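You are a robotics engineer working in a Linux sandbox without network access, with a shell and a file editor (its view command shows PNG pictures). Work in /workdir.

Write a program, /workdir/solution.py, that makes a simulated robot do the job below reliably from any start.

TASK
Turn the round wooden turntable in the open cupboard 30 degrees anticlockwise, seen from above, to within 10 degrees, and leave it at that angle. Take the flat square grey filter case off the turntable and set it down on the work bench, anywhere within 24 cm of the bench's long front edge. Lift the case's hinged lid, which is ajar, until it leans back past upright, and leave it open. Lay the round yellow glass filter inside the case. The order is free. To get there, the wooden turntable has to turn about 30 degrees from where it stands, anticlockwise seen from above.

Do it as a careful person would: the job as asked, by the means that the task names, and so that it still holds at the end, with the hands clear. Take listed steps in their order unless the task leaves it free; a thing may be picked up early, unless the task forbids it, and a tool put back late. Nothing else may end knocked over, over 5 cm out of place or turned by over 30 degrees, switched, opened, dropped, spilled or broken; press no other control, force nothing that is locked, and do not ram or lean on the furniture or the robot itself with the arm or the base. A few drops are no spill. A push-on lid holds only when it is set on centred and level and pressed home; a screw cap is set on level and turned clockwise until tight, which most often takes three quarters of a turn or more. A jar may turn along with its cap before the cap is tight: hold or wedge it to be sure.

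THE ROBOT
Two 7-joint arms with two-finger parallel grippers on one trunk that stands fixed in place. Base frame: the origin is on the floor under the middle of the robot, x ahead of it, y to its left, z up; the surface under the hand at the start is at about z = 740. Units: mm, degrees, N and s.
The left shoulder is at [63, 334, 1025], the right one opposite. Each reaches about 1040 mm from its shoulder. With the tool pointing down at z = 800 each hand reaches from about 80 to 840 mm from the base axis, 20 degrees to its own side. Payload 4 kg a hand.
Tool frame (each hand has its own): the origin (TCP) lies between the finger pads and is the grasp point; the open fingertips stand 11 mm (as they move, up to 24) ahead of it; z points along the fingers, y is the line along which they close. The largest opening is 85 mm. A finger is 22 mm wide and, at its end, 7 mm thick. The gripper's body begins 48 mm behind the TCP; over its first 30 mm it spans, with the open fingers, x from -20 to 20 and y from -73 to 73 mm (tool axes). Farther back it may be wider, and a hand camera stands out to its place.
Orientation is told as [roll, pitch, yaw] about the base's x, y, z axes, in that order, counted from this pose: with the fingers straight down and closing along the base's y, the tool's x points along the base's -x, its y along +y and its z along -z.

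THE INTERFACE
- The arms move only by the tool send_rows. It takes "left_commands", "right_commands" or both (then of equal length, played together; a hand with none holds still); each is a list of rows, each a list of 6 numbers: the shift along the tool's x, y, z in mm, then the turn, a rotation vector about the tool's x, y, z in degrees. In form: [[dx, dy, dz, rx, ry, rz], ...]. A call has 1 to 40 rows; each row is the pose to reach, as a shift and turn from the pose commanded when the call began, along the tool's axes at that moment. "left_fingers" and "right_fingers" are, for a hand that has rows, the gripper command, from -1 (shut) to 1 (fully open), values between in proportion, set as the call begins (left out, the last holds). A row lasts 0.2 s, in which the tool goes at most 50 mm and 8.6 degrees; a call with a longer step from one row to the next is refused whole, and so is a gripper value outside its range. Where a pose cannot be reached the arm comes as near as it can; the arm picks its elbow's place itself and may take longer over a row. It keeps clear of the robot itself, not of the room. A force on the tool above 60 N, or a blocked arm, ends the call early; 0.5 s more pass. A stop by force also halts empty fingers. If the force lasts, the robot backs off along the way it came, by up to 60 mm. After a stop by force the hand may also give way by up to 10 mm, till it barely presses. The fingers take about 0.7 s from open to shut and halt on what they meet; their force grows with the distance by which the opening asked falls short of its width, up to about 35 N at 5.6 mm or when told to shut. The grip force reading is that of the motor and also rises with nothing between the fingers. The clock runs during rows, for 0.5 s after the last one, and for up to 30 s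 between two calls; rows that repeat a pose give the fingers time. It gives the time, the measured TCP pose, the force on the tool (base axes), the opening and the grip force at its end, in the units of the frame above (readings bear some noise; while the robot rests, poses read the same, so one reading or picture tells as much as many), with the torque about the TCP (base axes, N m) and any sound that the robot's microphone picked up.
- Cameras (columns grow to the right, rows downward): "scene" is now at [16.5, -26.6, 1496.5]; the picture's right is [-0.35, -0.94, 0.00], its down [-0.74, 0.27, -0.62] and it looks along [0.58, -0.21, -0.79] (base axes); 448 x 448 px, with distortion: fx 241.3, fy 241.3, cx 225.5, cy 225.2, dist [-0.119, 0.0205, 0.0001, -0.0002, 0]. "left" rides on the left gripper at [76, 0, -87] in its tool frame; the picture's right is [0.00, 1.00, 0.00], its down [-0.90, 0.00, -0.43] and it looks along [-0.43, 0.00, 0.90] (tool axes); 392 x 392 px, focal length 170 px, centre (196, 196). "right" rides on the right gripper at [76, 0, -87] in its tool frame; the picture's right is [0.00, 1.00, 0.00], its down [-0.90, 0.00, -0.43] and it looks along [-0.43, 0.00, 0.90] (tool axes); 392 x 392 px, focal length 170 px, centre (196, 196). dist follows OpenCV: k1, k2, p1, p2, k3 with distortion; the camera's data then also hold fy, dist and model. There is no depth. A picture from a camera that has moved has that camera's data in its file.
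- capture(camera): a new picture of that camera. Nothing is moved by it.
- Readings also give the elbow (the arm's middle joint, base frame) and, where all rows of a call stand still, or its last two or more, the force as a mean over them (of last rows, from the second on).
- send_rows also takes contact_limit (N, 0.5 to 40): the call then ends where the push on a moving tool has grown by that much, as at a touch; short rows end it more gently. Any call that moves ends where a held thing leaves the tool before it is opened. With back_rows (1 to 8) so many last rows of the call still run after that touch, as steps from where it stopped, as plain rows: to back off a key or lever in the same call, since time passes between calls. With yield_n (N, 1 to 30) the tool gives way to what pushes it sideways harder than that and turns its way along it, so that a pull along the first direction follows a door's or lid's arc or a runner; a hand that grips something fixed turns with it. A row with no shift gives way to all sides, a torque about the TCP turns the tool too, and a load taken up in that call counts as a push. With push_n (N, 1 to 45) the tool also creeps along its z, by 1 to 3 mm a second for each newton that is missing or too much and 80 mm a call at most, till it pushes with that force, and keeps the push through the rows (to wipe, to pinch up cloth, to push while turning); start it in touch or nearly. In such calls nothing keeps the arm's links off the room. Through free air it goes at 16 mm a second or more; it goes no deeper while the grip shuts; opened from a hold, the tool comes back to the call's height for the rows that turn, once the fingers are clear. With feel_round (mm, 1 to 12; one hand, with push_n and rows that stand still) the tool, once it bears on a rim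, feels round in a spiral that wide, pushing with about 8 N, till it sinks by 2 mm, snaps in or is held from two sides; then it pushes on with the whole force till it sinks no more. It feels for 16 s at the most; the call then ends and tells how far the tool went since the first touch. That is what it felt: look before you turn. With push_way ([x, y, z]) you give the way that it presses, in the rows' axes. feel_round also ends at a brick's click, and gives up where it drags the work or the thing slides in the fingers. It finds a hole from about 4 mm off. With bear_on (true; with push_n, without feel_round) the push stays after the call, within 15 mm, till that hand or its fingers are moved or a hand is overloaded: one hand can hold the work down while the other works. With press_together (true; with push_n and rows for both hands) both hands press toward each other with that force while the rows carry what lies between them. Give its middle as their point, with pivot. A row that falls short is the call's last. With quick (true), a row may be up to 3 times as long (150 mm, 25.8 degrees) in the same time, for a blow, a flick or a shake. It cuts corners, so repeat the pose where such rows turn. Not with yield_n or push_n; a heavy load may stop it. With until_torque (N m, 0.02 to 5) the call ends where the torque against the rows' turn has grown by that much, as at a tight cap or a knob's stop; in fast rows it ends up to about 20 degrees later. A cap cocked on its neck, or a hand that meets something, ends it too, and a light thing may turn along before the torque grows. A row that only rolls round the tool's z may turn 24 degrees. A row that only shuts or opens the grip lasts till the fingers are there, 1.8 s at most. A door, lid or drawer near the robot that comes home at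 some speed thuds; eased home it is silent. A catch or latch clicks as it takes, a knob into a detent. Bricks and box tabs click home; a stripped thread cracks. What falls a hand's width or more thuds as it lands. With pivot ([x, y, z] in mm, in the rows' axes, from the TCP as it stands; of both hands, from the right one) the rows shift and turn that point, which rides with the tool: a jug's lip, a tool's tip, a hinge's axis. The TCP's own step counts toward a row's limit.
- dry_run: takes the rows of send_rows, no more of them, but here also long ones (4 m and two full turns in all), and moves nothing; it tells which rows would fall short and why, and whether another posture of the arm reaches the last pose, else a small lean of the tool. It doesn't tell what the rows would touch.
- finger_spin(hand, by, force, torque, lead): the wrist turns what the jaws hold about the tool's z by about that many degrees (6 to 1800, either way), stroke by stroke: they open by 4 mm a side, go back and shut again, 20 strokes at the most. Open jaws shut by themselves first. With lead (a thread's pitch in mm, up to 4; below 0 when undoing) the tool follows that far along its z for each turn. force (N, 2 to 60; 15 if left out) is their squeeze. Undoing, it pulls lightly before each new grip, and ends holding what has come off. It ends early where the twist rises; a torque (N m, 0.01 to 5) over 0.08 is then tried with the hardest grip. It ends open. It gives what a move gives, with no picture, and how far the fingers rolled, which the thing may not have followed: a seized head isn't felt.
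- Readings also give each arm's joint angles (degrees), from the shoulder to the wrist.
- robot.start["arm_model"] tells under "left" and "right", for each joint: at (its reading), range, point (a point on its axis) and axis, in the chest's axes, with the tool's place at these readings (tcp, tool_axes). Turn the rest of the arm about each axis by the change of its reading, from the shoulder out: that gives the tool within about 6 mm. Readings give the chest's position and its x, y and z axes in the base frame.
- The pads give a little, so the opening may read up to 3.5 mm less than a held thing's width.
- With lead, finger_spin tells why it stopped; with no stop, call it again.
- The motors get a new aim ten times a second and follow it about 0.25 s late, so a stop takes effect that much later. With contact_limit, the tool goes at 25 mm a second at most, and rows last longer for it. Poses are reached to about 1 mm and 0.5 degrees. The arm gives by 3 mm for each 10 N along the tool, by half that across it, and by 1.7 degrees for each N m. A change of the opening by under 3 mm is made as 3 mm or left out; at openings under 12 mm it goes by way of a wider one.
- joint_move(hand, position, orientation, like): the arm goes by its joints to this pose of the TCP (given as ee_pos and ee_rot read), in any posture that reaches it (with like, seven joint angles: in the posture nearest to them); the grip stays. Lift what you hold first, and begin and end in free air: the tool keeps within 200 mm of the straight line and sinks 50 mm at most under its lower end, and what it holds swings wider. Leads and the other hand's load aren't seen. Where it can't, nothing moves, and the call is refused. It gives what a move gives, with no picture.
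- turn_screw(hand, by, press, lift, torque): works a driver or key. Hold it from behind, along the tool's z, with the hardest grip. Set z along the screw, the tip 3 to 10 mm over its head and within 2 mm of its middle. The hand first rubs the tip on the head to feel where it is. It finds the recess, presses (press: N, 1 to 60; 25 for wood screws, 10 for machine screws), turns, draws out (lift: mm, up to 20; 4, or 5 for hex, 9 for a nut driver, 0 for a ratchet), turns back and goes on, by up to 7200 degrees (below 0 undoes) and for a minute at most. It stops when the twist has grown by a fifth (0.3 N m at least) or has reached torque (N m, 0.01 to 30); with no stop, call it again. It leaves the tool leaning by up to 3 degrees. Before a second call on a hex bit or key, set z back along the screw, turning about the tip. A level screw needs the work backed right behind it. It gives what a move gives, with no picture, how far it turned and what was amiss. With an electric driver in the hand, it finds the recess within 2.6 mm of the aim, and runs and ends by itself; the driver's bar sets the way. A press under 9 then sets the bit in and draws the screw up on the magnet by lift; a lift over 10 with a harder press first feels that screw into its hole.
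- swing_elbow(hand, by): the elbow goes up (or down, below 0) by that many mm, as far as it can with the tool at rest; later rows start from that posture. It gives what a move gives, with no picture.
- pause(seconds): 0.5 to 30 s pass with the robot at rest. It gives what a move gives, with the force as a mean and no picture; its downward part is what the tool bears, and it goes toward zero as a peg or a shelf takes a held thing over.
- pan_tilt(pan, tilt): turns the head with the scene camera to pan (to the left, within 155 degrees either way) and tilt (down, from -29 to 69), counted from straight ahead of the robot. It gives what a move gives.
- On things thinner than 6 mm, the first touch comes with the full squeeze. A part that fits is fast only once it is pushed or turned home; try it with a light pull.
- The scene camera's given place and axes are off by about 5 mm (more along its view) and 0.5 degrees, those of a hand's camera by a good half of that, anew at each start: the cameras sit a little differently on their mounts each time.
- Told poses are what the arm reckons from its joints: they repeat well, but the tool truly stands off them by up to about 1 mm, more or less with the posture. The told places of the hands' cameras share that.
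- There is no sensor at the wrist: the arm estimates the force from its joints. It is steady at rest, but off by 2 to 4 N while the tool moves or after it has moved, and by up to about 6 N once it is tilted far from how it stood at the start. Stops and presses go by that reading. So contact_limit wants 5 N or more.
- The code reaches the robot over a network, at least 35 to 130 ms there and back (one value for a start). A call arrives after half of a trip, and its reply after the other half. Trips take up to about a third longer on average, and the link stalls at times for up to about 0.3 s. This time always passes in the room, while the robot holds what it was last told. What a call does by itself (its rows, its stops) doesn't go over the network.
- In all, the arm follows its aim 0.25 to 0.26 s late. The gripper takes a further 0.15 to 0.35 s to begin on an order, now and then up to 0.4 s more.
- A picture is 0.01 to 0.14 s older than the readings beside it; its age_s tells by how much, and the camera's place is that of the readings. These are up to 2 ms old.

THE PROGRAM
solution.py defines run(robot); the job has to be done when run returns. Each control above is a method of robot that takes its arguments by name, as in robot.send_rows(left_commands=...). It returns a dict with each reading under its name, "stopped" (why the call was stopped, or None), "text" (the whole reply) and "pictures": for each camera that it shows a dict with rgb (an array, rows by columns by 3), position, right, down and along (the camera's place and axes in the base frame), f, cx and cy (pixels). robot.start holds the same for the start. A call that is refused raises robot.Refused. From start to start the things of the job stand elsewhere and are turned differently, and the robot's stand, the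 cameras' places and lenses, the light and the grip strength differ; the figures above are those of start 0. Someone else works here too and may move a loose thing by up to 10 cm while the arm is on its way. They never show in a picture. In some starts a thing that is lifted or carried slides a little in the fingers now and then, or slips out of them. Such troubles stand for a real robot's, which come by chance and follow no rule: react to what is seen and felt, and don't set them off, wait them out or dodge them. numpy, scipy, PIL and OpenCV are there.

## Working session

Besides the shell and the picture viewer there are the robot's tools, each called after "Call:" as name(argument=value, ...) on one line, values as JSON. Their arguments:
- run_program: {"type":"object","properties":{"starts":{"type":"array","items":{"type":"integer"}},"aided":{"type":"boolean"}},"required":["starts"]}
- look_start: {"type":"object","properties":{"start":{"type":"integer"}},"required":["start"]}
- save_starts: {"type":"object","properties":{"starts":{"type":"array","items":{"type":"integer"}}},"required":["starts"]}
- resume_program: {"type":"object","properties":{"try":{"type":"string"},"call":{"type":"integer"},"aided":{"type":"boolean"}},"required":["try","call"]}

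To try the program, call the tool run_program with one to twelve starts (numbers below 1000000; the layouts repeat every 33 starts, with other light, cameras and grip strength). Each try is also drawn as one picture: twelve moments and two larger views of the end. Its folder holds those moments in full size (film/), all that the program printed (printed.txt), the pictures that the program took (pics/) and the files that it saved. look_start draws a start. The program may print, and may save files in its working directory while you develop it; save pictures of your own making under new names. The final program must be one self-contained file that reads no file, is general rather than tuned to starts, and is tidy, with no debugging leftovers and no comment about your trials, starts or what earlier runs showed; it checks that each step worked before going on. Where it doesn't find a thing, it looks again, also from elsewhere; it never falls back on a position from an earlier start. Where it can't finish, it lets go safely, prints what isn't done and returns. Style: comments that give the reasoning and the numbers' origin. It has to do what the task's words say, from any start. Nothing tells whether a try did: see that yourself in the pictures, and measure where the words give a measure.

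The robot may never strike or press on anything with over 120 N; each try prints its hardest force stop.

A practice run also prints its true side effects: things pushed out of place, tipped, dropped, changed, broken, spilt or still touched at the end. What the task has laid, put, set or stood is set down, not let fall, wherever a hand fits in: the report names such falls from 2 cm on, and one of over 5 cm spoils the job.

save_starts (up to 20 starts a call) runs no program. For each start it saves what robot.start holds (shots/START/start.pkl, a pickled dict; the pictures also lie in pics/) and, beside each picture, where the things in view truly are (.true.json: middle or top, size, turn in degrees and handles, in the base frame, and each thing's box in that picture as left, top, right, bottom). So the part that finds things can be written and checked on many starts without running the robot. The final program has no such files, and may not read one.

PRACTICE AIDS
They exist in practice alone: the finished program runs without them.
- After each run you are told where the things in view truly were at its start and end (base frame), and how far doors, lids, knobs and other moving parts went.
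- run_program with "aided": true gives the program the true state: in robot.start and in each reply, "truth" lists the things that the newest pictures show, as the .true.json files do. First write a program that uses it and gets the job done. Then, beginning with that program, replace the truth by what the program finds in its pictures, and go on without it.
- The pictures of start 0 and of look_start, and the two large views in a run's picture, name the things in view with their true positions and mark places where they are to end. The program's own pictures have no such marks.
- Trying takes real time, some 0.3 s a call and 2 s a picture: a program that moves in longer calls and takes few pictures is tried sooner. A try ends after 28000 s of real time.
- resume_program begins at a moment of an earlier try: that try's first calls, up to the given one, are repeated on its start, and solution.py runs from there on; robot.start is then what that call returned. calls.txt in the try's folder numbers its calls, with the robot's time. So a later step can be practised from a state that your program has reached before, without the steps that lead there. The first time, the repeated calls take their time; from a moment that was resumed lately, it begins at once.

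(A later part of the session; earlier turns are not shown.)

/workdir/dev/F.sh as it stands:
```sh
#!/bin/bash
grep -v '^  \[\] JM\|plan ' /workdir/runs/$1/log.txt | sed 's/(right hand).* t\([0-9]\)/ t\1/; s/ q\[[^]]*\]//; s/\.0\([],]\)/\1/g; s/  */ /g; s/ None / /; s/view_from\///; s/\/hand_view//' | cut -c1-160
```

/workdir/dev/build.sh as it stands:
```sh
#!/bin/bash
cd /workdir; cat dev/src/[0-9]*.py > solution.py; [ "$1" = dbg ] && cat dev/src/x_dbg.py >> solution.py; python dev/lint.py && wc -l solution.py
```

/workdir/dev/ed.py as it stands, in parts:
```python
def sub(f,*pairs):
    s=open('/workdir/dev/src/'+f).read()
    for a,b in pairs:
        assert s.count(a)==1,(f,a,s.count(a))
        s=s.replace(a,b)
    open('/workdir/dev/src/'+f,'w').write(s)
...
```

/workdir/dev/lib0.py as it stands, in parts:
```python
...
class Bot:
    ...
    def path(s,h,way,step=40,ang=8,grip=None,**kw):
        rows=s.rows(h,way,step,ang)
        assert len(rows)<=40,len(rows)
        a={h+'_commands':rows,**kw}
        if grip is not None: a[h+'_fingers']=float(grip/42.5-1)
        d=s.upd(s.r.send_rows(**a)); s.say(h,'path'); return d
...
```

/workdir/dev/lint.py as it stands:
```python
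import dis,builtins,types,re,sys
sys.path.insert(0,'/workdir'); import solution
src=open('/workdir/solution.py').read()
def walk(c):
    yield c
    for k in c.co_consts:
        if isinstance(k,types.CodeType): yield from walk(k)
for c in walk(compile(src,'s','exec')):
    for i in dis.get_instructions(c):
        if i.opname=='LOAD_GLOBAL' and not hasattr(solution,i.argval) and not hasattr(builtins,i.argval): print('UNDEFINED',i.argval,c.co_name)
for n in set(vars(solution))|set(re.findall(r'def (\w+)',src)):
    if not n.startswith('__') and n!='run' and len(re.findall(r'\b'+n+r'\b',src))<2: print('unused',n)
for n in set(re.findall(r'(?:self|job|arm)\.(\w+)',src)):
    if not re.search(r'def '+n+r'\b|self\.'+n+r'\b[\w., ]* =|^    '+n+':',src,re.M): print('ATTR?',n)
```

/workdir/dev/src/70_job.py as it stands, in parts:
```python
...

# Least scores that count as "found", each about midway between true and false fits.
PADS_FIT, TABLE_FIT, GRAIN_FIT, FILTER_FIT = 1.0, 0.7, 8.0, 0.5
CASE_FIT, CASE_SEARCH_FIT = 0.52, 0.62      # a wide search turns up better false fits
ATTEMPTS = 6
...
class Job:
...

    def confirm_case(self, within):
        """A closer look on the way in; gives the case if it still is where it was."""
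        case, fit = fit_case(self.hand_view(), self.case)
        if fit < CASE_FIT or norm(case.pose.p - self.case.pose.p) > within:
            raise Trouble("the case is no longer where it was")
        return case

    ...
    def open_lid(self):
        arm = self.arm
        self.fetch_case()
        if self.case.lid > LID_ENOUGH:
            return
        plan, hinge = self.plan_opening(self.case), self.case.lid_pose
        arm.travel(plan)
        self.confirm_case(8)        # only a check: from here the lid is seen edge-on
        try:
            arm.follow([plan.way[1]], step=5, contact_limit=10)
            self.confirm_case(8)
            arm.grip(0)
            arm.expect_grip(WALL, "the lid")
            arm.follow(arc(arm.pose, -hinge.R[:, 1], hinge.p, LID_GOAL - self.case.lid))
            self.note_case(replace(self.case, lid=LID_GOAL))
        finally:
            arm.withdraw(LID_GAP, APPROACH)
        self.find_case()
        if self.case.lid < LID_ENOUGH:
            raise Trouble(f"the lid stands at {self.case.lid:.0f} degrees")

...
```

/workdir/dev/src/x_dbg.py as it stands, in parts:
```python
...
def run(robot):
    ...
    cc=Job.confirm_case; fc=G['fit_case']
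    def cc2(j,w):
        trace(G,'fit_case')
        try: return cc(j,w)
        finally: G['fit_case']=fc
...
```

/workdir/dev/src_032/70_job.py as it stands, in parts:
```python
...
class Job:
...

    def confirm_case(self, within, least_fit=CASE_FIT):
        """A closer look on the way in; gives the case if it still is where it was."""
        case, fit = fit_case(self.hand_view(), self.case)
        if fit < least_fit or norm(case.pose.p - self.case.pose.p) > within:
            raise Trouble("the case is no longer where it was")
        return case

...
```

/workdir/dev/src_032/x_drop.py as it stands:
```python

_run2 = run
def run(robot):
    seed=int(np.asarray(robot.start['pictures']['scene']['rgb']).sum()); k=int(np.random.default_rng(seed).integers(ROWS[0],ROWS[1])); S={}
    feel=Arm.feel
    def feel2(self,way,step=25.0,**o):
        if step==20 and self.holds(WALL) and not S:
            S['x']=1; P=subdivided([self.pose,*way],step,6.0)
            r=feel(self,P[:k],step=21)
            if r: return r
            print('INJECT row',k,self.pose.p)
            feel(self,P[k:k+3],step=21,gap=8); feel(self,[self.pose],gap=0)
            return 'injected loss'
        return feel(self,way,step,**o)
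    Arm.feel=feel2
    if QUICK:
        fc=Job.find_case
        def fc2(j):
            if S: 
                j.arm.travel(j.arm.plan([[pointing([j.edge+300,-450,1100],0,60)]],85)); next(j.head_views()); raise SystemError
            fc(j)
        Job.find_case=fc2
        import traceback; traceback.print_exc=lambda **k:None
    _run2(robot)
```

View /workdir/v/a.png

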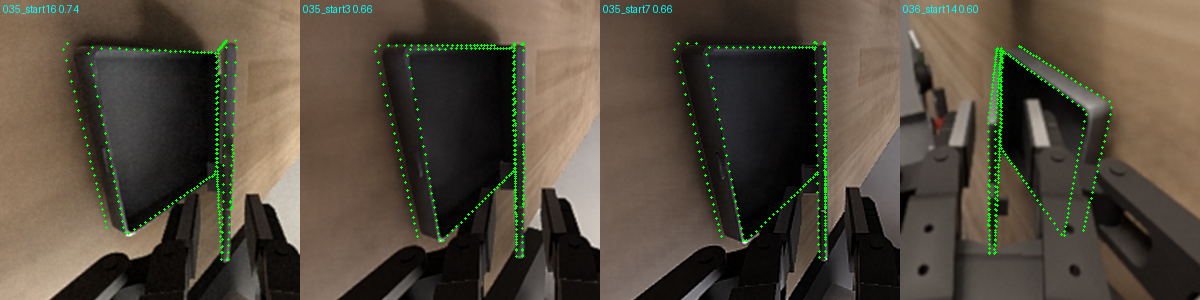

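```bash
cd /workdir && cat > /tmp/e.py <<'E'
import sys; sys.path.insert(0,'dev')
from ed import *
sub('70_job.py',
('''    def confirm_case(self, within):''','''    def confirm_case(self, within, least_fit=CASE_FIT):'''),
('fit < CASE_FIT or','fit < least_fit or'),
('''false fits
ATTEMPTS''','''false fits
EDGE_ON_FIT = 0.4                           # seen along its lid, the case is half behind the fingers
ATTEMPTS'''),
('''        self.confirm_case(8)        # only a check: from here the lid is seen edge-on
''','''        self.confirm_case(10, EDGE_ON_FIT)
'''),
('''            self.confirm_case(8)
''','''            self.confirm_case(10, EDGE_ON_FIT)
'''))
sub('x_dbg.py',('def cc2(j,w)','def cc2(j,*w)'),('cc(j,w)','cc(j,*w)'))
E
python /tmp/e.py; dev/build.sh dbg && cat dev/src/x_drop.py >> solution.py && echo 'ROWS=(4,10); QUICK=False' >> solution.py
```

```text
ATTR? pop
ATTR? get
1733 solution.py
```

Call:
run_program(starts=[4,11,13,20,31,17], aided=true)

```text
start 4: the program ran to its end; ended at 337 s after 154 calls; force stops 0; side effects: none; picture: runs/037_start4/film.png
truly, at the start (base frame, mm): wooden turntable middle [960.0, -240.0, 973.0], turned to -0.0 degrees (shut 0.0, open 360.0); grey filter case middle [884.0, -135.0, 990.0], turned -135.0 degrees; bench front strip top [365.0, -50.0, 740.0], turned -90.0 degrees; grey filter case lid middle [888.0, -138.0, 1020.0], turned to 24.6 degrees (shut 0.0, open 125.0); yellow filter middle [414.0, 63.0, 743.0], turned -134.0 degrees; grey filter case top [885.0, -135.0, 986.0], turned -135.0 degrees; wide-angle lens front cap middle [532.0, 18.0, 841.0], turned -70.0 degrees; wide-angle lens focus ring middle [532.0, 18.0, 804.0], turned to 0.0 degrees (shut 0.0, open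 120.0); wide-angle lens middle [532.0, 18.0, 792.0], turned -70.0 degrees
truly, at the end (base frame, mm): wooden turntable middle [960.0, -240.0, 973.0], turned to 29.0 degrees (shut 0.0, open 360.0); grey filter case middle [410.0, -261.0, 747.0], turned -180.0 degrees; bench front strip top [365.0, -50.0, 740.0], turned -90.0 degrees; grey filter case lid middle [411.0, -334.0, 798.0], turned to 118.0 degrees (shut 0.0, open 125.0); yellow filter middle [410.0, -264.0, 747.0], turned -135.0 degrees; grey filter case top [410.0, -261.0, 743.0], turned -180.0 degrees; ultra-wide lens front cap middle [530.0, -120.0, 799.0], turned -115.0 degrees; ultra-wide lens focus ring middle [530.0, -120.0, 787.0], turned to 0.0 degrees (shut 0.0, open 120.0); ultra-wide lens middle [530.0, -120.0, 771.0], turned -115.0 degrees; ultra-wide lens aperture ring middle [530.0, -120.0, 760.0], turned to 0.0 degrees (shut 0.0, open 51.0); wide-angle lens front cap middle [532.0, 18.0, 841.0], turned -70.0 degrees; reportage lens front cap middle [622.0, -50.0, 829.0], turned -82.0 degrees; wide-angle lens focus ring middle [532.0, 18.0, 804.0], turned to 0.0 degrees (shut 0.0, open 120.0); wide-angle lens middle [532.0, 18.0, 792.0], turned -70.0 degrees; reportage lens focus ring middle [622.0, -50.0, 799.0], turned to 0.0 degrees (shut 0.0, open 120.0); reportage lens middle [622.0, -50.0, 786.0], turned -82.0 degrees
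truly, parts that move: wooden turntable turns from 0 (shut) to 360 (open) degrees: -0 at the start, -0 to 29 on the way, 29 at the end; grey filter case lid turns from 0 (shut) to 125 (open) degrees: 24.6 at the start, 3.1 to 118 on the way, 118 at the end; wide-angle lens focus ring turns from 0 (shut) to 120 (open) degrees: 0 at the start, 0 to 0 on the way, 0 at the end; cupboard wing latch turns from 0 (shut) to 90 (open) degrees: 90 at the start, 90 to 90 on the way, 90 at the end; right cupboard door turns from 0 (shut) to 128 (open) degrees: 128 at the start, 128 to 128 on the way, 128 at the end; ultra-wide lens focus ring turns from 0 (shut) to 120 (open) degrees: 0 at the start, 0 to 0 on the way, 0 at the end; reportage lens focus ring turns from 0 (shut) to 120 (open) degrees: 0 at the start, 0 to 0 on the way, 0 at the end; ultra-wide lens aperture ring turns from 0 (shut) to 51 (open) degrees: 0 at the start, 0 to 0 on the way, 0 at the end
INJECT row 7 [ 662.7 -218.1 1023.1]
setting the case on the bench: injected loss
laying the filter in the case: the filter is no longer where it was
Done: turntable at 29 degrees, lid at 122 degrees.

start 11: the program ran to its end; ended at 292 s after 135 calls; force stops 0; side effects: filter case was dropped, not set down; picture: runs/037_start11/film.png
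truly, at the start (base frame, mm): wooden turntable middle [910.0, -240.0, 973.0], turned to -0.0 degrees (shut 0.0, open 360.0); grey filter case middle [834.0, -135.0, 990.0], turned -135.0 degrees; bench front strip top [315.0, -50.0, 740.0], turned -90.0 degrees; grey filter case lid middle [838.0, -138.0, 1020.0], turned to 24.6 degrees (shut 0.0, open 125.0); yellow filter middle [282.0, 70.0, 743.0], turned 23.0 degrees; grey filter case top [835.0, -135.0, 986.0], turned -135.0 degrees; wide-angle lens front cap middle [482.0, 18.0, 841.0], turned -70.0 degrees; wide-angle lens focus ring middle [482.0, 18.0, 804.0], turned to 0.0 degrees (shut 0.0, open 120.0); wide-angle lens middle [482.0, 18.0, 792.0], turned -70.0 degrees; cupboard wing latch middle [540.0, -595.0, 1172.0], turned to 90.0 degrees (shut 0.0, open 90.0); reportage lens front cap middle [572.0, -50.0, 829.0], turned -82.0 degrees
truly, at the end (base frame, mm): wooden turntable middle [910.0, -240.0, 973.0], turned to 29.4 degrees (shut 0.0, open 360.0); grey filter case middle [359.0, -261.0, 747.0], turned -180.0 degrees; bench front strip top [315.0, -50.0, 740.0], turned -90.0 degrees; grey filter case lid middle [359.0, -334.0, 797.0], turned to 118.3 degrees (shut 0.0, open 125.0); yellow filter middle [359.0, -264.0, 747.0], turned 23.0 degrees; grey filter case top [359.0, -262.0, 743.0], turned -180.0 degrees; ultra-wide lens front cap middle [480.0, -120.0, 799.0], turned -115.0 degrees; ultra-wide lens focus ring middle [480.0, -120.0, 787.0], turned to 0.0 degrees (shut 0.0, open 120.0); ultra-wide lens middle [480.0, -120.0, 771.0], turned -115.0 degrees; ultra-wide lens aperture ring middle [480.0, -120.0, 760.0], turned to 0.0 degrees (shut 0.0, open 51.0); wide-angle lens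 front cap middle [482.0, 18.0, 841.0], turned -70.0 degrees; reportage lens front cap middle [572.0, -50.0, 829.0], turned -82.0 degrees; wide-angle lens focus ring middle [482.0, 18.0, 804.0], turned to 0.0 degrees (shut 0.0, open 120.0); wide-angle lens middle [482.0, 18.0, 792.0], turned -70.0 degrees; reportage lens focus ring middle [572.0, -50.0, 799.0], turned to 0.0 degrees (shut 0.0, open 120.0); reportage lens middle [572.0, -50.0, 786.0], turned -82.0 degrees
truly, parts that move: wooden turntable turns from 0 (shut) to 360 (open) degrees: -0 at the start, -0 to 29.4 on the way, 29.4 at the end; grey filter case lid turns from 0 (shut) to 125 (open) degrees: 24.6 at the start, 13.2 to 118.5 on the way, 118.3 at the end; wide-angle lens focus ring turns from 0 (shut) to 120 (open) degrees: 0 at the start, 0 to 0 on the way, 0 at the end; cupboard wing latch turns from 0 (shut) to 90 (open) degrees: 90 at the start, 90 to 90 on the way, 90 at the end; right cupboard door turns from 0 (shut) to 128 (open) degrees: 128 at the start, 128 to 128 on the way, 128 at the end; ultra-wide lens focus ring turns from 0 (shut) to 120 (open) degrees: 0 at the start, 0 to 0 on the way, 0 at the end; reportage lens focus ring turns from 0 (shut) to 120 (open) degrees: 0 at the start, 0 to 0 on the way, 0 at the end; left cupboard door turns from 0 (shut) to 125 (open) degrees: 0 at the start, 0 to 0 on the way, 0 at the end
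INJECT row 4 [ 670.6 -220.4 1024. ]
setting the case on the bench: injected loss
Done: turntable at 30 degrees, lid at 122 degrees.

start 13: the program ran to its end; ended at 340 s after 153 calls; force stops 0; side effects: none; picture: runs/037_start13/film.png
truly, at the start (base frame, mm): wooden turntable middle [910.0, -190.0, 973.0], turned to -0.0 degrees (shut 0.0, open 360.0); grey filter case middle [834.0, -85.0, 990.0], turned -135.0 degrees; bench front strip top [315.0, 0.0, 740.0], turned -90.0 degrees; grey filter case lid middle [838.0, -88.0, 1020.0], turned to 24.6 degrees (shut 0.0, open 125.0); yellow filter middle [249.0, 101.0, 743.0], turned -2.0 degrees; grey filter case top [835.0, -85.0, 986.0], turned -135.0 degrees; wide-angle lens front cap middle [482.0, 68.0, 841.0], turned -70.0 degrees; cupboard wing latch middle [540.0, -545.0, 1172.0], turned to 90.0 degrees (shut 0.0, open 90.0); wide-angle lens focus ring middle [482.0, 68.0, 804.0], turned to 0.0 degrees (shut 0.0, open 120.0); wide-angle lens middle [482.0, 68.0, 792.0], turned -70.0 degrees; reportage lens front cap middle [572.0, 0.0, 829.0], turned -82.0 degrees
truly, at the end (base frame, mm): wooden turntable middle [910.0, -190.0, 973.0], turned to 29.0 degrees (shut 0.0, open 360.0); grey filter case middle [358.0, -257.0, 747.0], turned -179.0 degrees; bench front strip top [315.0, 0.0, 740.0], turned -90.0 degrees; grey filter case lid middle [359.0, -330.0, 797.0], turned to 118.3 degrees (shut 0.0, open 125.0); yellow filter middle [357.0, -259.0, 747.0], turned -5.0 degrees; grey filter case top [358.0, -257.0, 743.0], turned -179.0 degrees; ultra-wide lens front cap middle [480.0, -70.0, 799.0], turned -115.0 degrees; ultra-wide lens focus ring middle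 [480.0, -70.0, 787.0], turned to 0.0 degrees (shut 0.0, open 120.0); ultra-wide lens middle [480.0, -70.0, 771.0], turned -115.0 degrees; ultra-wide lens aperture ring middle [480.0, -70.0, 760.0], turned to 0.0 degrees (shut 0.0, open 51.0); right cupboard door middle [646.0, -455.0, 990.0], turned to 128.0 degrees (shut 0.0, open 128.0); cupboard wing latch middle [540.0, -545.0, 1172.0], turned to 90.0 degrees (shut 0.0, open 90.0); wide-angle lens front cap middle [482.0, 68.0, 841.0], turned -70.0 degrees; reportage lens front cap middle [572.0, 0.0, 829.0], turned -82.0 degrees; wide-angle lens focus ring middle [482.0, 68.0, 804.0], turned to 0.0 degrees (shut 0.0, open 120.0); reportage lens focus ring middle [572.0, 0.0, 799.0], turned to 0.0 degrees (shut 0.0, open 120.0)
truly, parts that move: wooden turntable turns from 0 (shut) to 360 (open) degrees: -0 at the start, -0.2 to 29 on the way, 29 at the end; grey filter case lid turns from 0 (shut) to 125 (open) degrees: 24.6 at the start, 14.8 to 118.3 on the way, 118.3 at the end; cupboard wing latch turns from 0 (shut) to 90 (open) degrees: 90 at the start, 90 to 90 on the way, 90 at the end; wide-angle lens focus ring turns from 0 (shut) to 120 (open) degrees: 0 at the start, 0 to 0 on the way, 0 at the end; right cupboard door turns from 0 (shut) to 128 (open) degrees: 128 at the start, 128 to 128 on the way, 128 at the end; telephoto lens aperture ring turns from 0 (shut) to 51 (open) degrees: 0 at the start, 0 to 0 on the way, 0 at the end; portrait lens focus ring turns from 0 (shut) to 120 (open) degrees: 0 at the start, 0 to 0 on the way, 0 at the end; macro lens aperture ring turns from 0 (shut) to 60 (open) degrees: 0 at the start, 0 to 0 on the way, 0 at the end
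INJECT row 7 [ 612.7 -168.3 1023.9]
setting the case on the bench: injected loss
setting the case on the bench: the case is no longer where it was
Done: turntable at 29 degrees, lid at 122 degrees.

start 20: the program ran to its end; ended at 308 s after 131 calls; force stops 0; side effects: filter case was dropped, not set down; picture: runs/037_start20/film.png
truly, at the start (base frame, mm): wooden turntable middle [910.0, -190.0, 973.0], turned to -0.0 degrees (shut 0.0, open 360.0); grey filter case middle [834.0, -85.0, 990.0], turned -135.0 degrees; bench front strip top [315.0, 0.0, 740.0], turned -90.0 degrees; grey filter case lid middle [838.0, -88.0, 1020.0], turned to 24.6 degrees (shut 0.0, open 125.0); yellow filter middle [373.0, 120.0, 743.0], turned 79.0 degrees; grey filter case top [835.0, -85.0, 986.0], turned -135.0 degrees; wide-angle lens front cap middle [482.0, 68.0, 841.0], turned -70.0 degrees; wide-angle lens focus ring middle [482.0, 68.0, 804.0], turned to 0.0 degrees (shut 0.0, open 120.0); cupboard wing latch middle [540.0, -545.0, 1172.0], turned to 90.0 degrees (shut 0.0, open 90.0); wide-angle lens middle [482.0, 68.0, 792.0], turned -70.0 degrees; ultra-wide lens front cap middle [480.0, -70.0, 799.0], turned -115.0 degrees
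truly, at the end (base frame, mm): wooden turntable middle [910.0, -190.0, 973.0], turned to 29.0 degrees (shut 0.0, open 360.0); grey filter case middle [356.0, -264.0, 747.0], turned 178.0 degrees; bench front strip top [315.0, 0.0, 740.0], turned -90.0 degrees; grey filter case lid middle [354.0, -337.0, 797.0], turned to 118.4 degrees (shut 0.0, open 125.0); yellow filter middle [358.0, -267.0, 747.0], turned -146.0 degrees; grey filter case top [356.0, -265.0, 743.0], turned 178.0 degrees; ultra-wide lens front cap middle [480.0, -70.0, 799.0], turned -115.0 degrees; ultra-wide lens focus ring middle [480.0, -70.0, 787.0], turned to 0.0 degrees (shut 0.0, open 120.0); ultra-wide lens middle [480.0, -70.0, 771.0], turned -115.0 degrees; ultra-wide lens aperture ring middle [480.0, -70.0, 760.0], turned to 0.0 degrees (shut 0.0, open 51.0); right cupboard door middle [646.0, -455.0, 990.0], turned to 128.0 degrees (shut 0.0, open 128.0); wide-angle lens front cap middle [482.0, 68.0, 841.0], turned -70.0 degrees; cupboard wing latch middle [540.0, -545.0, 1172.0], turned to 90.0 degrees (shut 0.0, open 90.0); reportage lens front cap middle [572.0, 0.0, 829.0], turned -82.0 degrees; wide-angle lens focus ring middle [482.0, 68.0, 804.0], turned to 0.0 degrees (shut 0.0, open 120.0); reportage lens focus ring middle [572.0, 0.0, 799.0], turned to 0.0 degrees (shut 0.0, open 120.0)
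truly, parts that move: wooden turntable turns from 0 (shut) to 360 (open) degrees: -0 at the start, -0 to 29 on the way, 29 at the end; grey filter case lid turns from 0 (shut) to 125 (open) degrees: 24.6 at the start, 3 to 118.7 on the way, 118.4 at the end; wide-angle lens focus ring turns from 0 (shut) to 120 (open) degrees: 0 at the start, 0 to 0 on the way, 0 at the end; cupboard wing latch turns from 0 (shut) to 90 (open) degrees: 90 at the start, 90 to 90 on the way, 90 at the end; right cupboard door turns from 0 (shut) to 128 (open) degrees: 128 at the start, 128 to 128 on the way, 128 at the end; telephoto lens aperture ring turns from 0 (shut) to 51 (open) degrees: 0 at the start, 0 to 0 on the way, 0 at the end; ultra-wide lens focus ring turns from 0 (shut) to 120 (open) degrees: 0 at the start, 0 to 0 on the way, 0 at the end; telephoto lens focus ring turns from 0 (shut) to 120 (open) degrees: 0 at the start, 0 to 0 on the way, 0 at the end
INJECT row 6 [ 632.5 -169.3 1024.4]
setting the case on the bench: injected loss
Done: turntable at 28 degrees, lid at 121 degrees.

start 31: the program ran to its end; ended at 410 s after 180 calls; force stops 0; side effects: none; picture: runs/037_start31/film.png
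truly, at the start (base frame, mm): wooden turntable middle [960.0, -190.0, 973.0], turned to -0.0 degrees (shut 0.0, open 360.0); grey filter case middle [896.0, -121.0, 990.0], turned -85.0 degrees; bench front strip top [365.0, 0.0, 740.0], turned -90.0 degrees; grey filter case lid middle [901.0, -121.0, 1020.0], turned to 24.6 degrees (shut 0.0, open 125.0); yellow filter middle [405.0, 62.0, 743.0], turned -3.0 degrees; grey filter case top [897.0, -121.0, 986.0], turned -85.0 degrees; wide-angle lens front cap middle [532.0, 68.0, 841.0], turned -70.0 degrees; wide-angle lens focus ring middle [532.0, 68.0, 804.0], turned to 0.0 degrees (shut 0.0, open 120.0)
truly, at the end (base frame, mm): wooden turntable middle [960.0, -190.0, 973.0], turned to 29.2 degrees (shut 0.0, open 360.0); grey filter case middle [406.0, -263.0, 747.0], turned 179.0 degrees; bench front strip top [365.0, 0.0, 740.0], turned -90.0 degrees; grey filter case lid middle [405.0, -336.0, 798.0], turned to 118.1 degrees (shut 0.0, open 125.0); yellow filter middle [406.0, -263.0, 747.0], turned -2.0 degrees; grey filter case top [406.0, -263.0, 743.0], turned 179.0 degrees; ultra-wide lens front cap middle [530.0, -70.0, 799.0], turned -115.0 degrees; ultra-wide lens focus ring middle [530.0, -70.0, 787.0], turned to 0.0 degrees (shut 0.0, open 120.0); ultra-wide lens middle [530.0, -70.0, 771.0], turned -115.0 degrees; ultra-wide lens aperture ring middle [530.0, -70.0, 760.0], turned to 0.0 degrees (shut 0.0, open 51.0); right cupboard door middle [696.0, -455.0, 990.0], turned to 128.0 degrees (shut 0.0, open 128.0); wide-angle lens front cap middle [532.0, 68.0, 841.0], turned -70.0 degrees; reportage lens front cap middle [622.0, 0.0, 829.0], turned -82.0 degrees; wide-angle lens focus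 ring middle [532.0, 68.0, 804.0], turned to 0.0 degrees (shut 0.0, open 120.0); reportage lens focus ring middle [622.0, 0.0, 799.0], turned to 0.0 degrees (shut 0.0, open 120.0); wide-angle lens middle [532.0, 68.0, 792.0], turned -70.0 degrees
truly, parts that move: wooden turntable turns from 0 (shut) to 360 (open) degrees: -0 at the start, -0 to 29.2 on the way, 29.2 at the end; grey filter case lid turns from 0 (shut) to 125 (open) degrees: 24.6 at the start, 2.6 to 118.3 on the way, 118.1 at the end; wide-angle lens focus ring turns from 0 (shut) to 120 (open) degrees: 0 at the start, 0 to 0 on the way, 0 at the end; right cupboard door turns from 0 (shut) to 128 (open) degrees: 128 at the start, 128 to 128 on the way, 128 at the end; cupboard wing latch turns from 0 (shut) to 90 (open) degrees: 90 at the start, 90 to 90 on the way, 90 at the end; ultra-wide lens focus ring turns from 0 (shut) to 120 (open) degrees: 0 at the start, 0 to 0 on the way, 0 at the end; left cupboard door turns from 0 (shut) to 125 (open) degrees: 0 at the start, 0 to 0 on the way, 0 at the end; macro lens aperture ring turns from 0 (shut) to 60 (open) degrees: 0 at the start, 0 to 0 on the way, 0 at the end
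INJECT row 9 [ 652.7 -140.2 1024.1]
setting the case on the bench: injected loss
Done: turntable at 28 degrees, lid at 121 degrees.

start 17: the program ran to its end; ended at 596 s after 240 calls; force stops 0; side effects: none; picture: runs/037_start17/film.png
truly, at the start (base frame, mm): wooden turntable middle [910.0, -240.0, 973.0], turned to -0.0 degrees (shut 0.0, open 360.0); grey filter case middle [834.0, -135.0, 990.0], turned -135.0 degrees; bench front strip top [315.0, -50.0, 740.0], turned -90.0 degrees; grey filter case lid middle [838.0, -138.0, 1020.0], turned to 24.6 degrees (shut 0.0, open 125.0); yellow filter middle [226.0, 29.0, 743.0], turned -176.0 degrees; grey filter case top [835.0, -135.0, 986.0], turned -135.0 degrees; cupboard wing latch middle [540.0, -595.0, 1172.0], turned to 90.0 degrees (shut 0.0, open 90.0); wide-angle lens front cap middle [482.0, 18.0, 841.0], turned -70.0 degrees; right cupboard door middle [646.0, -505.0, 990.0], turned to 128.0 degrees (shut 0.0, open 128.0); wide-angle lens focus ring middle [482.0, 18.0, 804.0], turned to 0.0 degrees (shut 0.0, open 120.0); wide-angle lens middle [482.0, 18.0, 792.0], turned -70.0 degrees; reportage lens front cap middle [572.0, -50.0, 829.0], turned -82.0 degrees
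truly, at the end (base frame, mm): wooden turntable middle [910.0, -240.0, 973.0], turned to 29.2 degrees (shut 0.0, open 360.0); grey filter case middle [355.0, -259.0, 747.0], turned 179.0 degrees; bench front strip top [315.0, -50.0, 740.0], turned -90.0 degrees; grey filter case lid middle [354.0, -331.0, 798.0], turned to 117.7 degrees (shut 0.0, open 125.0); yellow filter middle [354.0, -260.0, 747.0], turned -176.0 degrees; grey filter case top [355.0, -259.0, 743.0], turned 179.0 degrees; ultra-wide lens front cap middle [480.0, -120.0, 799.0], turned -115.0 degrees; ultra-wide lens focus ring middle [480.0, -120.0, 787.0], turned to 0.0 degrees (shut 0.0, open 120.0); ultra-wide lens middle [480.0, -120.0, 771.0], turned -115.0 degrees; ultra-wide lens aperture ring middle [480.0, -120.0, 760.0], turned to 0.0 degrees (shut 0.0, open 51.0); wide-angle lens front cap middle [482.0, 18.0, 841.0], turned -70.0 degrees; reportage lens front cap middle [572.0, -50.0, 829.0], turned -82.0 degrees; wide-angle lens focus ring middle [482.0, 18.0, 804.0], turned to 0.0 degrees (shut 0.0, open 120.0); wide-angle lens middle [482.0, 18.0, 792.0], turned -70.0 degrees; reportage lens focus ring middle [572.0, -50.0, 799.0], turned to 0.0 degrees (shut 0.0, open 120.0); reportage lens middle [572.0, -50.0, 786.0], turned -82.0 degrees
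truly, parts that move: wooden turntable turns from 0 (shut) to 360 (open) degrees: -0 at the start, -0 to 29.2 on the way, 29.2 at the end; grey filter case lid turns from 0 (shut) to 125 (open) degrees: 24.6 at the start, 2.6 to 117.8 on the way, 117.7 at the end; cupboard wing latch turns from 0 (shut) to 90 (open) degrees: 90 at the start, 90 to 90 on the way, 90 at the end; right cupboard door turns from 0 (shut) to 128 (open) degrees: 128 at the start, 128 to 128 on the way, 128 at the end; wide-angle lens focus ring turns from 0 (shut) to 120 (open) degrees: 0 at the start, 0 to 0 on the way, 0 at the end; ultra-wide lens focus ring turns from 0 (shut) to 120 (open) degrees: 0 at the start, 0 to 0 on the way, 0 at the end; reportage lens focus ring turns from 0 (shut) to 120 (open) degrees: 0 at the start, 0 to 0 on the way, 0 at the end; left cupboard door turns from 0 (shut) to 125 (open) degrees: 0 at the start, 0 to 0 on the way, 0 at the end
INJECT row 7 [ 609.8 -219.9 1024.3]
setting the case on the bench: injected loss
setting the case on the bench: there is no free way for the arm
setting the case on the bench: the case is no longer where it was
Done: turntable at 29 degrees, lid at 122 degrees.
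```

```bash
cd /workdir && for s in 11 20 4; do echo == $s; dev/F.sh 037_start$s | sed 's/\[\[9[^]]*\], [0-9.]*\]//; s/\[\[[0-9, ]*743\], 0\]//' | sed -n '/injected loss/,/look_at_table/p' | grep -v 'fit_case\|search_case\|travel\|gap 8[45]\|gap 38' | cut -c1-110; done
```

```text
== 11
 [14] feel injected loss t76.9 [ 612.6 -220. 1023.6] gap 0.0 F[2.1, 2.5, -2.7] 
 [14] feel t78.3 [ 612.6 -220. 1023.6] gap 14.0 F[2.1, 2.7, -2.9] 
 [14] feel t79.9 [ 549.6 -201.6 1030.7] gap 14.0 F[1.9, 0.7, -2.4] 
setting the case on the bench: injected loss
PIC 7 find_case/look_for_case  [[655, -297, 747], 14, 0] [13.6] 
PIC 8 find_case/look_for_case  [[655, -297, 747], 14, 0] [13.6] 
PIC 9 straighten_case/cc2/confirm_case  [[655, -297, 747], 14, 0] [13.6] 
 [24] feel t125.2 [ 671.8 -354.4 785.7] gap 23.5 F[0.9, -1.2, -2.4] 
 [24] feel t135.7 [ 359. -218.7 821.3] gap 23.5 F[-1.5, 1.7, -2.3] 
PIC 10 find_case/look_for_case  [[359, -261, 747], 179, 0] [33.2] 
 [31] plan_carrying Case([ 359.1 -262.8 740. ] f89.7 l33.0) Plan([ 314.2 -149.2 795.3] z[-0. -0.9 -0.5] sp18) 
 [31] feel t154.7 [ 299. -175. 829.7] gap 13.5 F[1.6, 0.6, 0.9] 
 [31] feel t157.8 [ 314.1 -149.5 787.3] gap 13.5 F[2.7, 0.7, -0.1] 
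PIC 11 take_case/cc2/confirm_case  [[359, -261, 747], 179, 0] [33.2] 
 [31] feel t160.4 [ 313.9 -189.3 787.8] gap 13.5 F[3, 0.1, -0.5] 
PIC 12 take_case/cc2/confirm_case  [[359, -261, 747], 179, 0] [33.2] 
 [31] feel t163.4 [ 314.2 -228.5 766.7] gap 13.5 F[2.1, 0.9, -0.3] 
PIC 13 take_case/cc2/confirm_case  [[359, -261, 747], 179, 0] [33.2] 
 [32] feel t165.0 [ 314.4 -228.3 766.9] gap 2.8 F[2.5, -0.3, -0.5] 
 [32] feel t166.1 [ 314.1 -228.1 781.7] gap 2.8 F[2.4, -1.4, -3] 
 [32] feel t167.7 [ 314.2 -227.7 790.7] gap 2.8 F[2.5, -1.2, 0.2] 
 [32] feel stopped in row 8 t170.0 [ 313.9 -228.4 767.2] gap 2.8 F[1.1, 1.3, 1.3] 
 [32] lower 1.23 
 [32] feel t171.1 [ 313.9 -228.4 767.1] gap 14.0 F[1.1, 1.2, 0.3] 
 [32] feel t172.7 [ 313.5 -162.7 787.9] gap 14.0 F[2.6, -0.3, 0.2] 
PIC 14 find_case/look_for_case  [[359, -260, 747], 180, 0] [33.1] 
PIC 15 look_at_table  [[359, -260, 747], 180, 0] [33.1] 
== 20
 [14] feel injected loss t77.5 [ 610.4 -180.5 995.1] gap 0.0 F[-1.1, -0.6, -0.1] 
 [14] feel t78.7 [ 610.4 -180.5 995.1] gap 14.1 F[-1.2, -0.7, -0.1] 
 [14] feel t80.3 [ 547.2 -161.5 1031.1] gap 14.1 F[-1.2, -2.5, 1.2] 
setting the case on the bench: injected loss
PIC 7 find_case/look_for_case  [[571, -148, 747], 160, 0] [3.1] 
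PIC 8 find_case/look_for_case  [[571, -148, 747], 160, 0] [3.1] 
PIC 9 straighten_case/cc2/confirm_case  [[571, -148, 747], 160, 0] [3.1] 
 [45] feel t133.0 [591.8 -95.4 768.4] gap 23.6 F[-0.1, 0.1, -1.1] 
 [45] feel t139.6 [ 354.5 -224.2 818. ] gap 23.6 F[-0.3, -0.3, -0.8] 
PIC 10 find_case/look_for_case  [[354, -262, 747], 179, 0] [31.6] 
 [52] plan_carrying Case([ 354.9 -264.1 740. ] f89.2 l31.6) Plan([ 310.9 -150.1 795.3] z[-0. -0.9 -0.5] sp18) 
 [52] feel t163.7 [ 295.5 -175. 830.1] gap 14.4 F[-1, 0, -0.2] 
 [52] feel t166.9 [ 311.2 -149.7 787.4] gap 14.4 F[-0.4, 1.2, 0.8] 
PIC 11 take_case/cc2/confirm_case  [[354, -262, 747], 179, 0] [31.6] 
 [52] feel t169.7 [ 309.6 -189.9 787.8] gap 14.4 F[-0.7, 1.6, 0] 
PIC 12 take_case/cc2/confirm_case  [[354, -262, 747], 179, 0] [31.6] 
 [52] feel t172.5 [ 308.8 -226.8 765.3] gap 14.4 F[-1, 1.7, 0.5] 
PIC 13 take_case/cc2/confirm_case  [[354, -262, 747], 179, 0] [31.6] 
 [53] feel t174.1 [ 308.7 -226.5 765.5] gap 3.2 F[-0.9, 1.6, 0.5] 
 [53] feel t175.3 [ 308.3 -227.1 780.6] gap 3.2 F[-0.6, 1, -1] 
 [53] feel t176.9 [ 310.8 -228.9 790.6] gap 2.9 F[-0.4, 0.7, -1.8] 
 [53] feel stopped in row 8 t179.2 [ 309.8 -228.4 765.7] gap 2.9 F[-0.6, 0.7, 1.1] 
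 [53] lower -0.27 
 [53] feel t180.4 [ 309.8 -228.4 765.7] gap 14.1 F[-0.7, 0.4, 0.4] 
 [53] feel t182.0 [ 310.1 -162.3 787.2] gap 14.1 F[-0.9, 0.2, -0.7] 
PIC 14 find_case/look_for_case  [[355, -263, 747], 179, 0] [31.6] 
PIC 15 look_at_table  [[355, -263, 747], 179, 0] [31.6] 
== 4
 [14] feel injected loss t80.0 [ 659.5 -236.8 981.4] gap 0.0 F[-1.8, -1.6, 0.2] 
 [14] feel t81.2 [ 659.5 -236.7 981.4] gap 14.0 F[-1.7, -1.7, 0.2] 
 [14] feel t82.8 [ 596.3 -217.9 1017.9] gap 14.0 F[-2.3, -2.2, -0.3] 
setting the case on the bench: injected loss
PIC 7 find_case/look_for_case  [[627, -223, 747], -87, 0] [3.1] 
PIC 8 find_case/look_for_case  [[627, -223, 747], -87, 0] [3.1] 
PIC 9 straighten_case/cc2/confirm_case  [[627, -223, 747], -87, 0] [3.1] 
 [42] feel t137.7 [ 570.3 -226. 773.6] gap 23.8 F[-1.7, 0.3, -0.6] 
 [42] feel t144.6 [ 408.7 -224.2 819.1] gap 23.8 F[-3.5, -0.1, 0.4] 
PIC 10 find_case/look_for_case  [[409, -261, 747], -180, 0] [30] 
 [48] plan_carrying Case([ 410. -262.7 740. ] f90.7 l29.6) Plan([ 363.2 -149.9 795.3] z[ 0. -0.9 -0.5] sp18) 
 [48] feel t166.0 [ 349.3 -174.9 829.6] gap 14.0 F[-0.1, -1.2, -2.5] 
 [48] feel t169.3 [ 363. -150.3 787.7] gap 14.0 F[-2.2, 0.8, -1.8] 
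PIC 11 take_case/cc2/confirm_case  [[409, -261, 747], -180, 0] [30] 
 [48] feel t172.0 [ 363. -189.6 787.7] gap 14.0 F[-1.3, 2.2, -3.4] 
PIC 12 take_case/cc2/confirm_case  [[409, -261, 747], -180, 0] [30] 
 [49] feel t175.0 [ 364.4 -229.3 766.1] gap 14.0 F[0.8, 1.1, -2.3] 
PIC 13 take_case/cc2/confirm_case  [[409, -261, 747], -180, 0] [30] 
 [49] feel t176.6 [ 364.3 -229. 766.2] gap 2.9 F[0.8, 1.1, -1.9] 
 [49] feel t177.8 [ 363.9 -229. 781.5] gap 2.9 F[-1.7, 0, -3.8] 
 [49] feel t179.3 [ 363.8 -228.9 790.6] gap 2.9 F[0.3, -1.5, -2.5] 
 [49] feel stopped in row 8 t181.7 [ 364.4 -228. 765.9] gap 2.9 F[-0.3, -0.1, -2] 
 [49] lower -0.07 
 [49] feel t183.2 [ 364.5 -227.9 765.9] gap 14.0 F[-1.2, 0.8, -2.1] 
 [49] feel t184.8 [ 363.3 -162.3 788. ] gap 14.0 F[0.4, -0.6, -2.3] 
PIC 14 find_case/look_for_case  [[410, -260, 747], -180, 0] [29.9] 
PIC 15 look_at_table  [[410, -260, 747], -180, 0] [29.9] 
```

```bash
cd /workdir && cat dev/build.sh && dev/build.sh && wc solution.py && awk 'length>118' solution.py | wc -l && grep -n -i -E "debug|dbg|trial|start [0-9]|earlier run|pickle|open\(" solution.py | head -30
```

```text
#!/bin/bash
cd /workdir; cat dev/src/[0-9]*.py > solution.py; [ "$1" = dbg ] && cat dev/src/x_dbg.py >> solution.py; python dev/lint.py && wc -l solution.py
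ATTR? get
ATTR? pop
1677 solution.py
 1677 10184 83389 solution.py
0
256:        trials = random.multivariate_normal(best, shape, crowd)
257:        trials[0] = best
258:        elite = trials[np.argsort(score(trials))[-crowd // 10:]]
```

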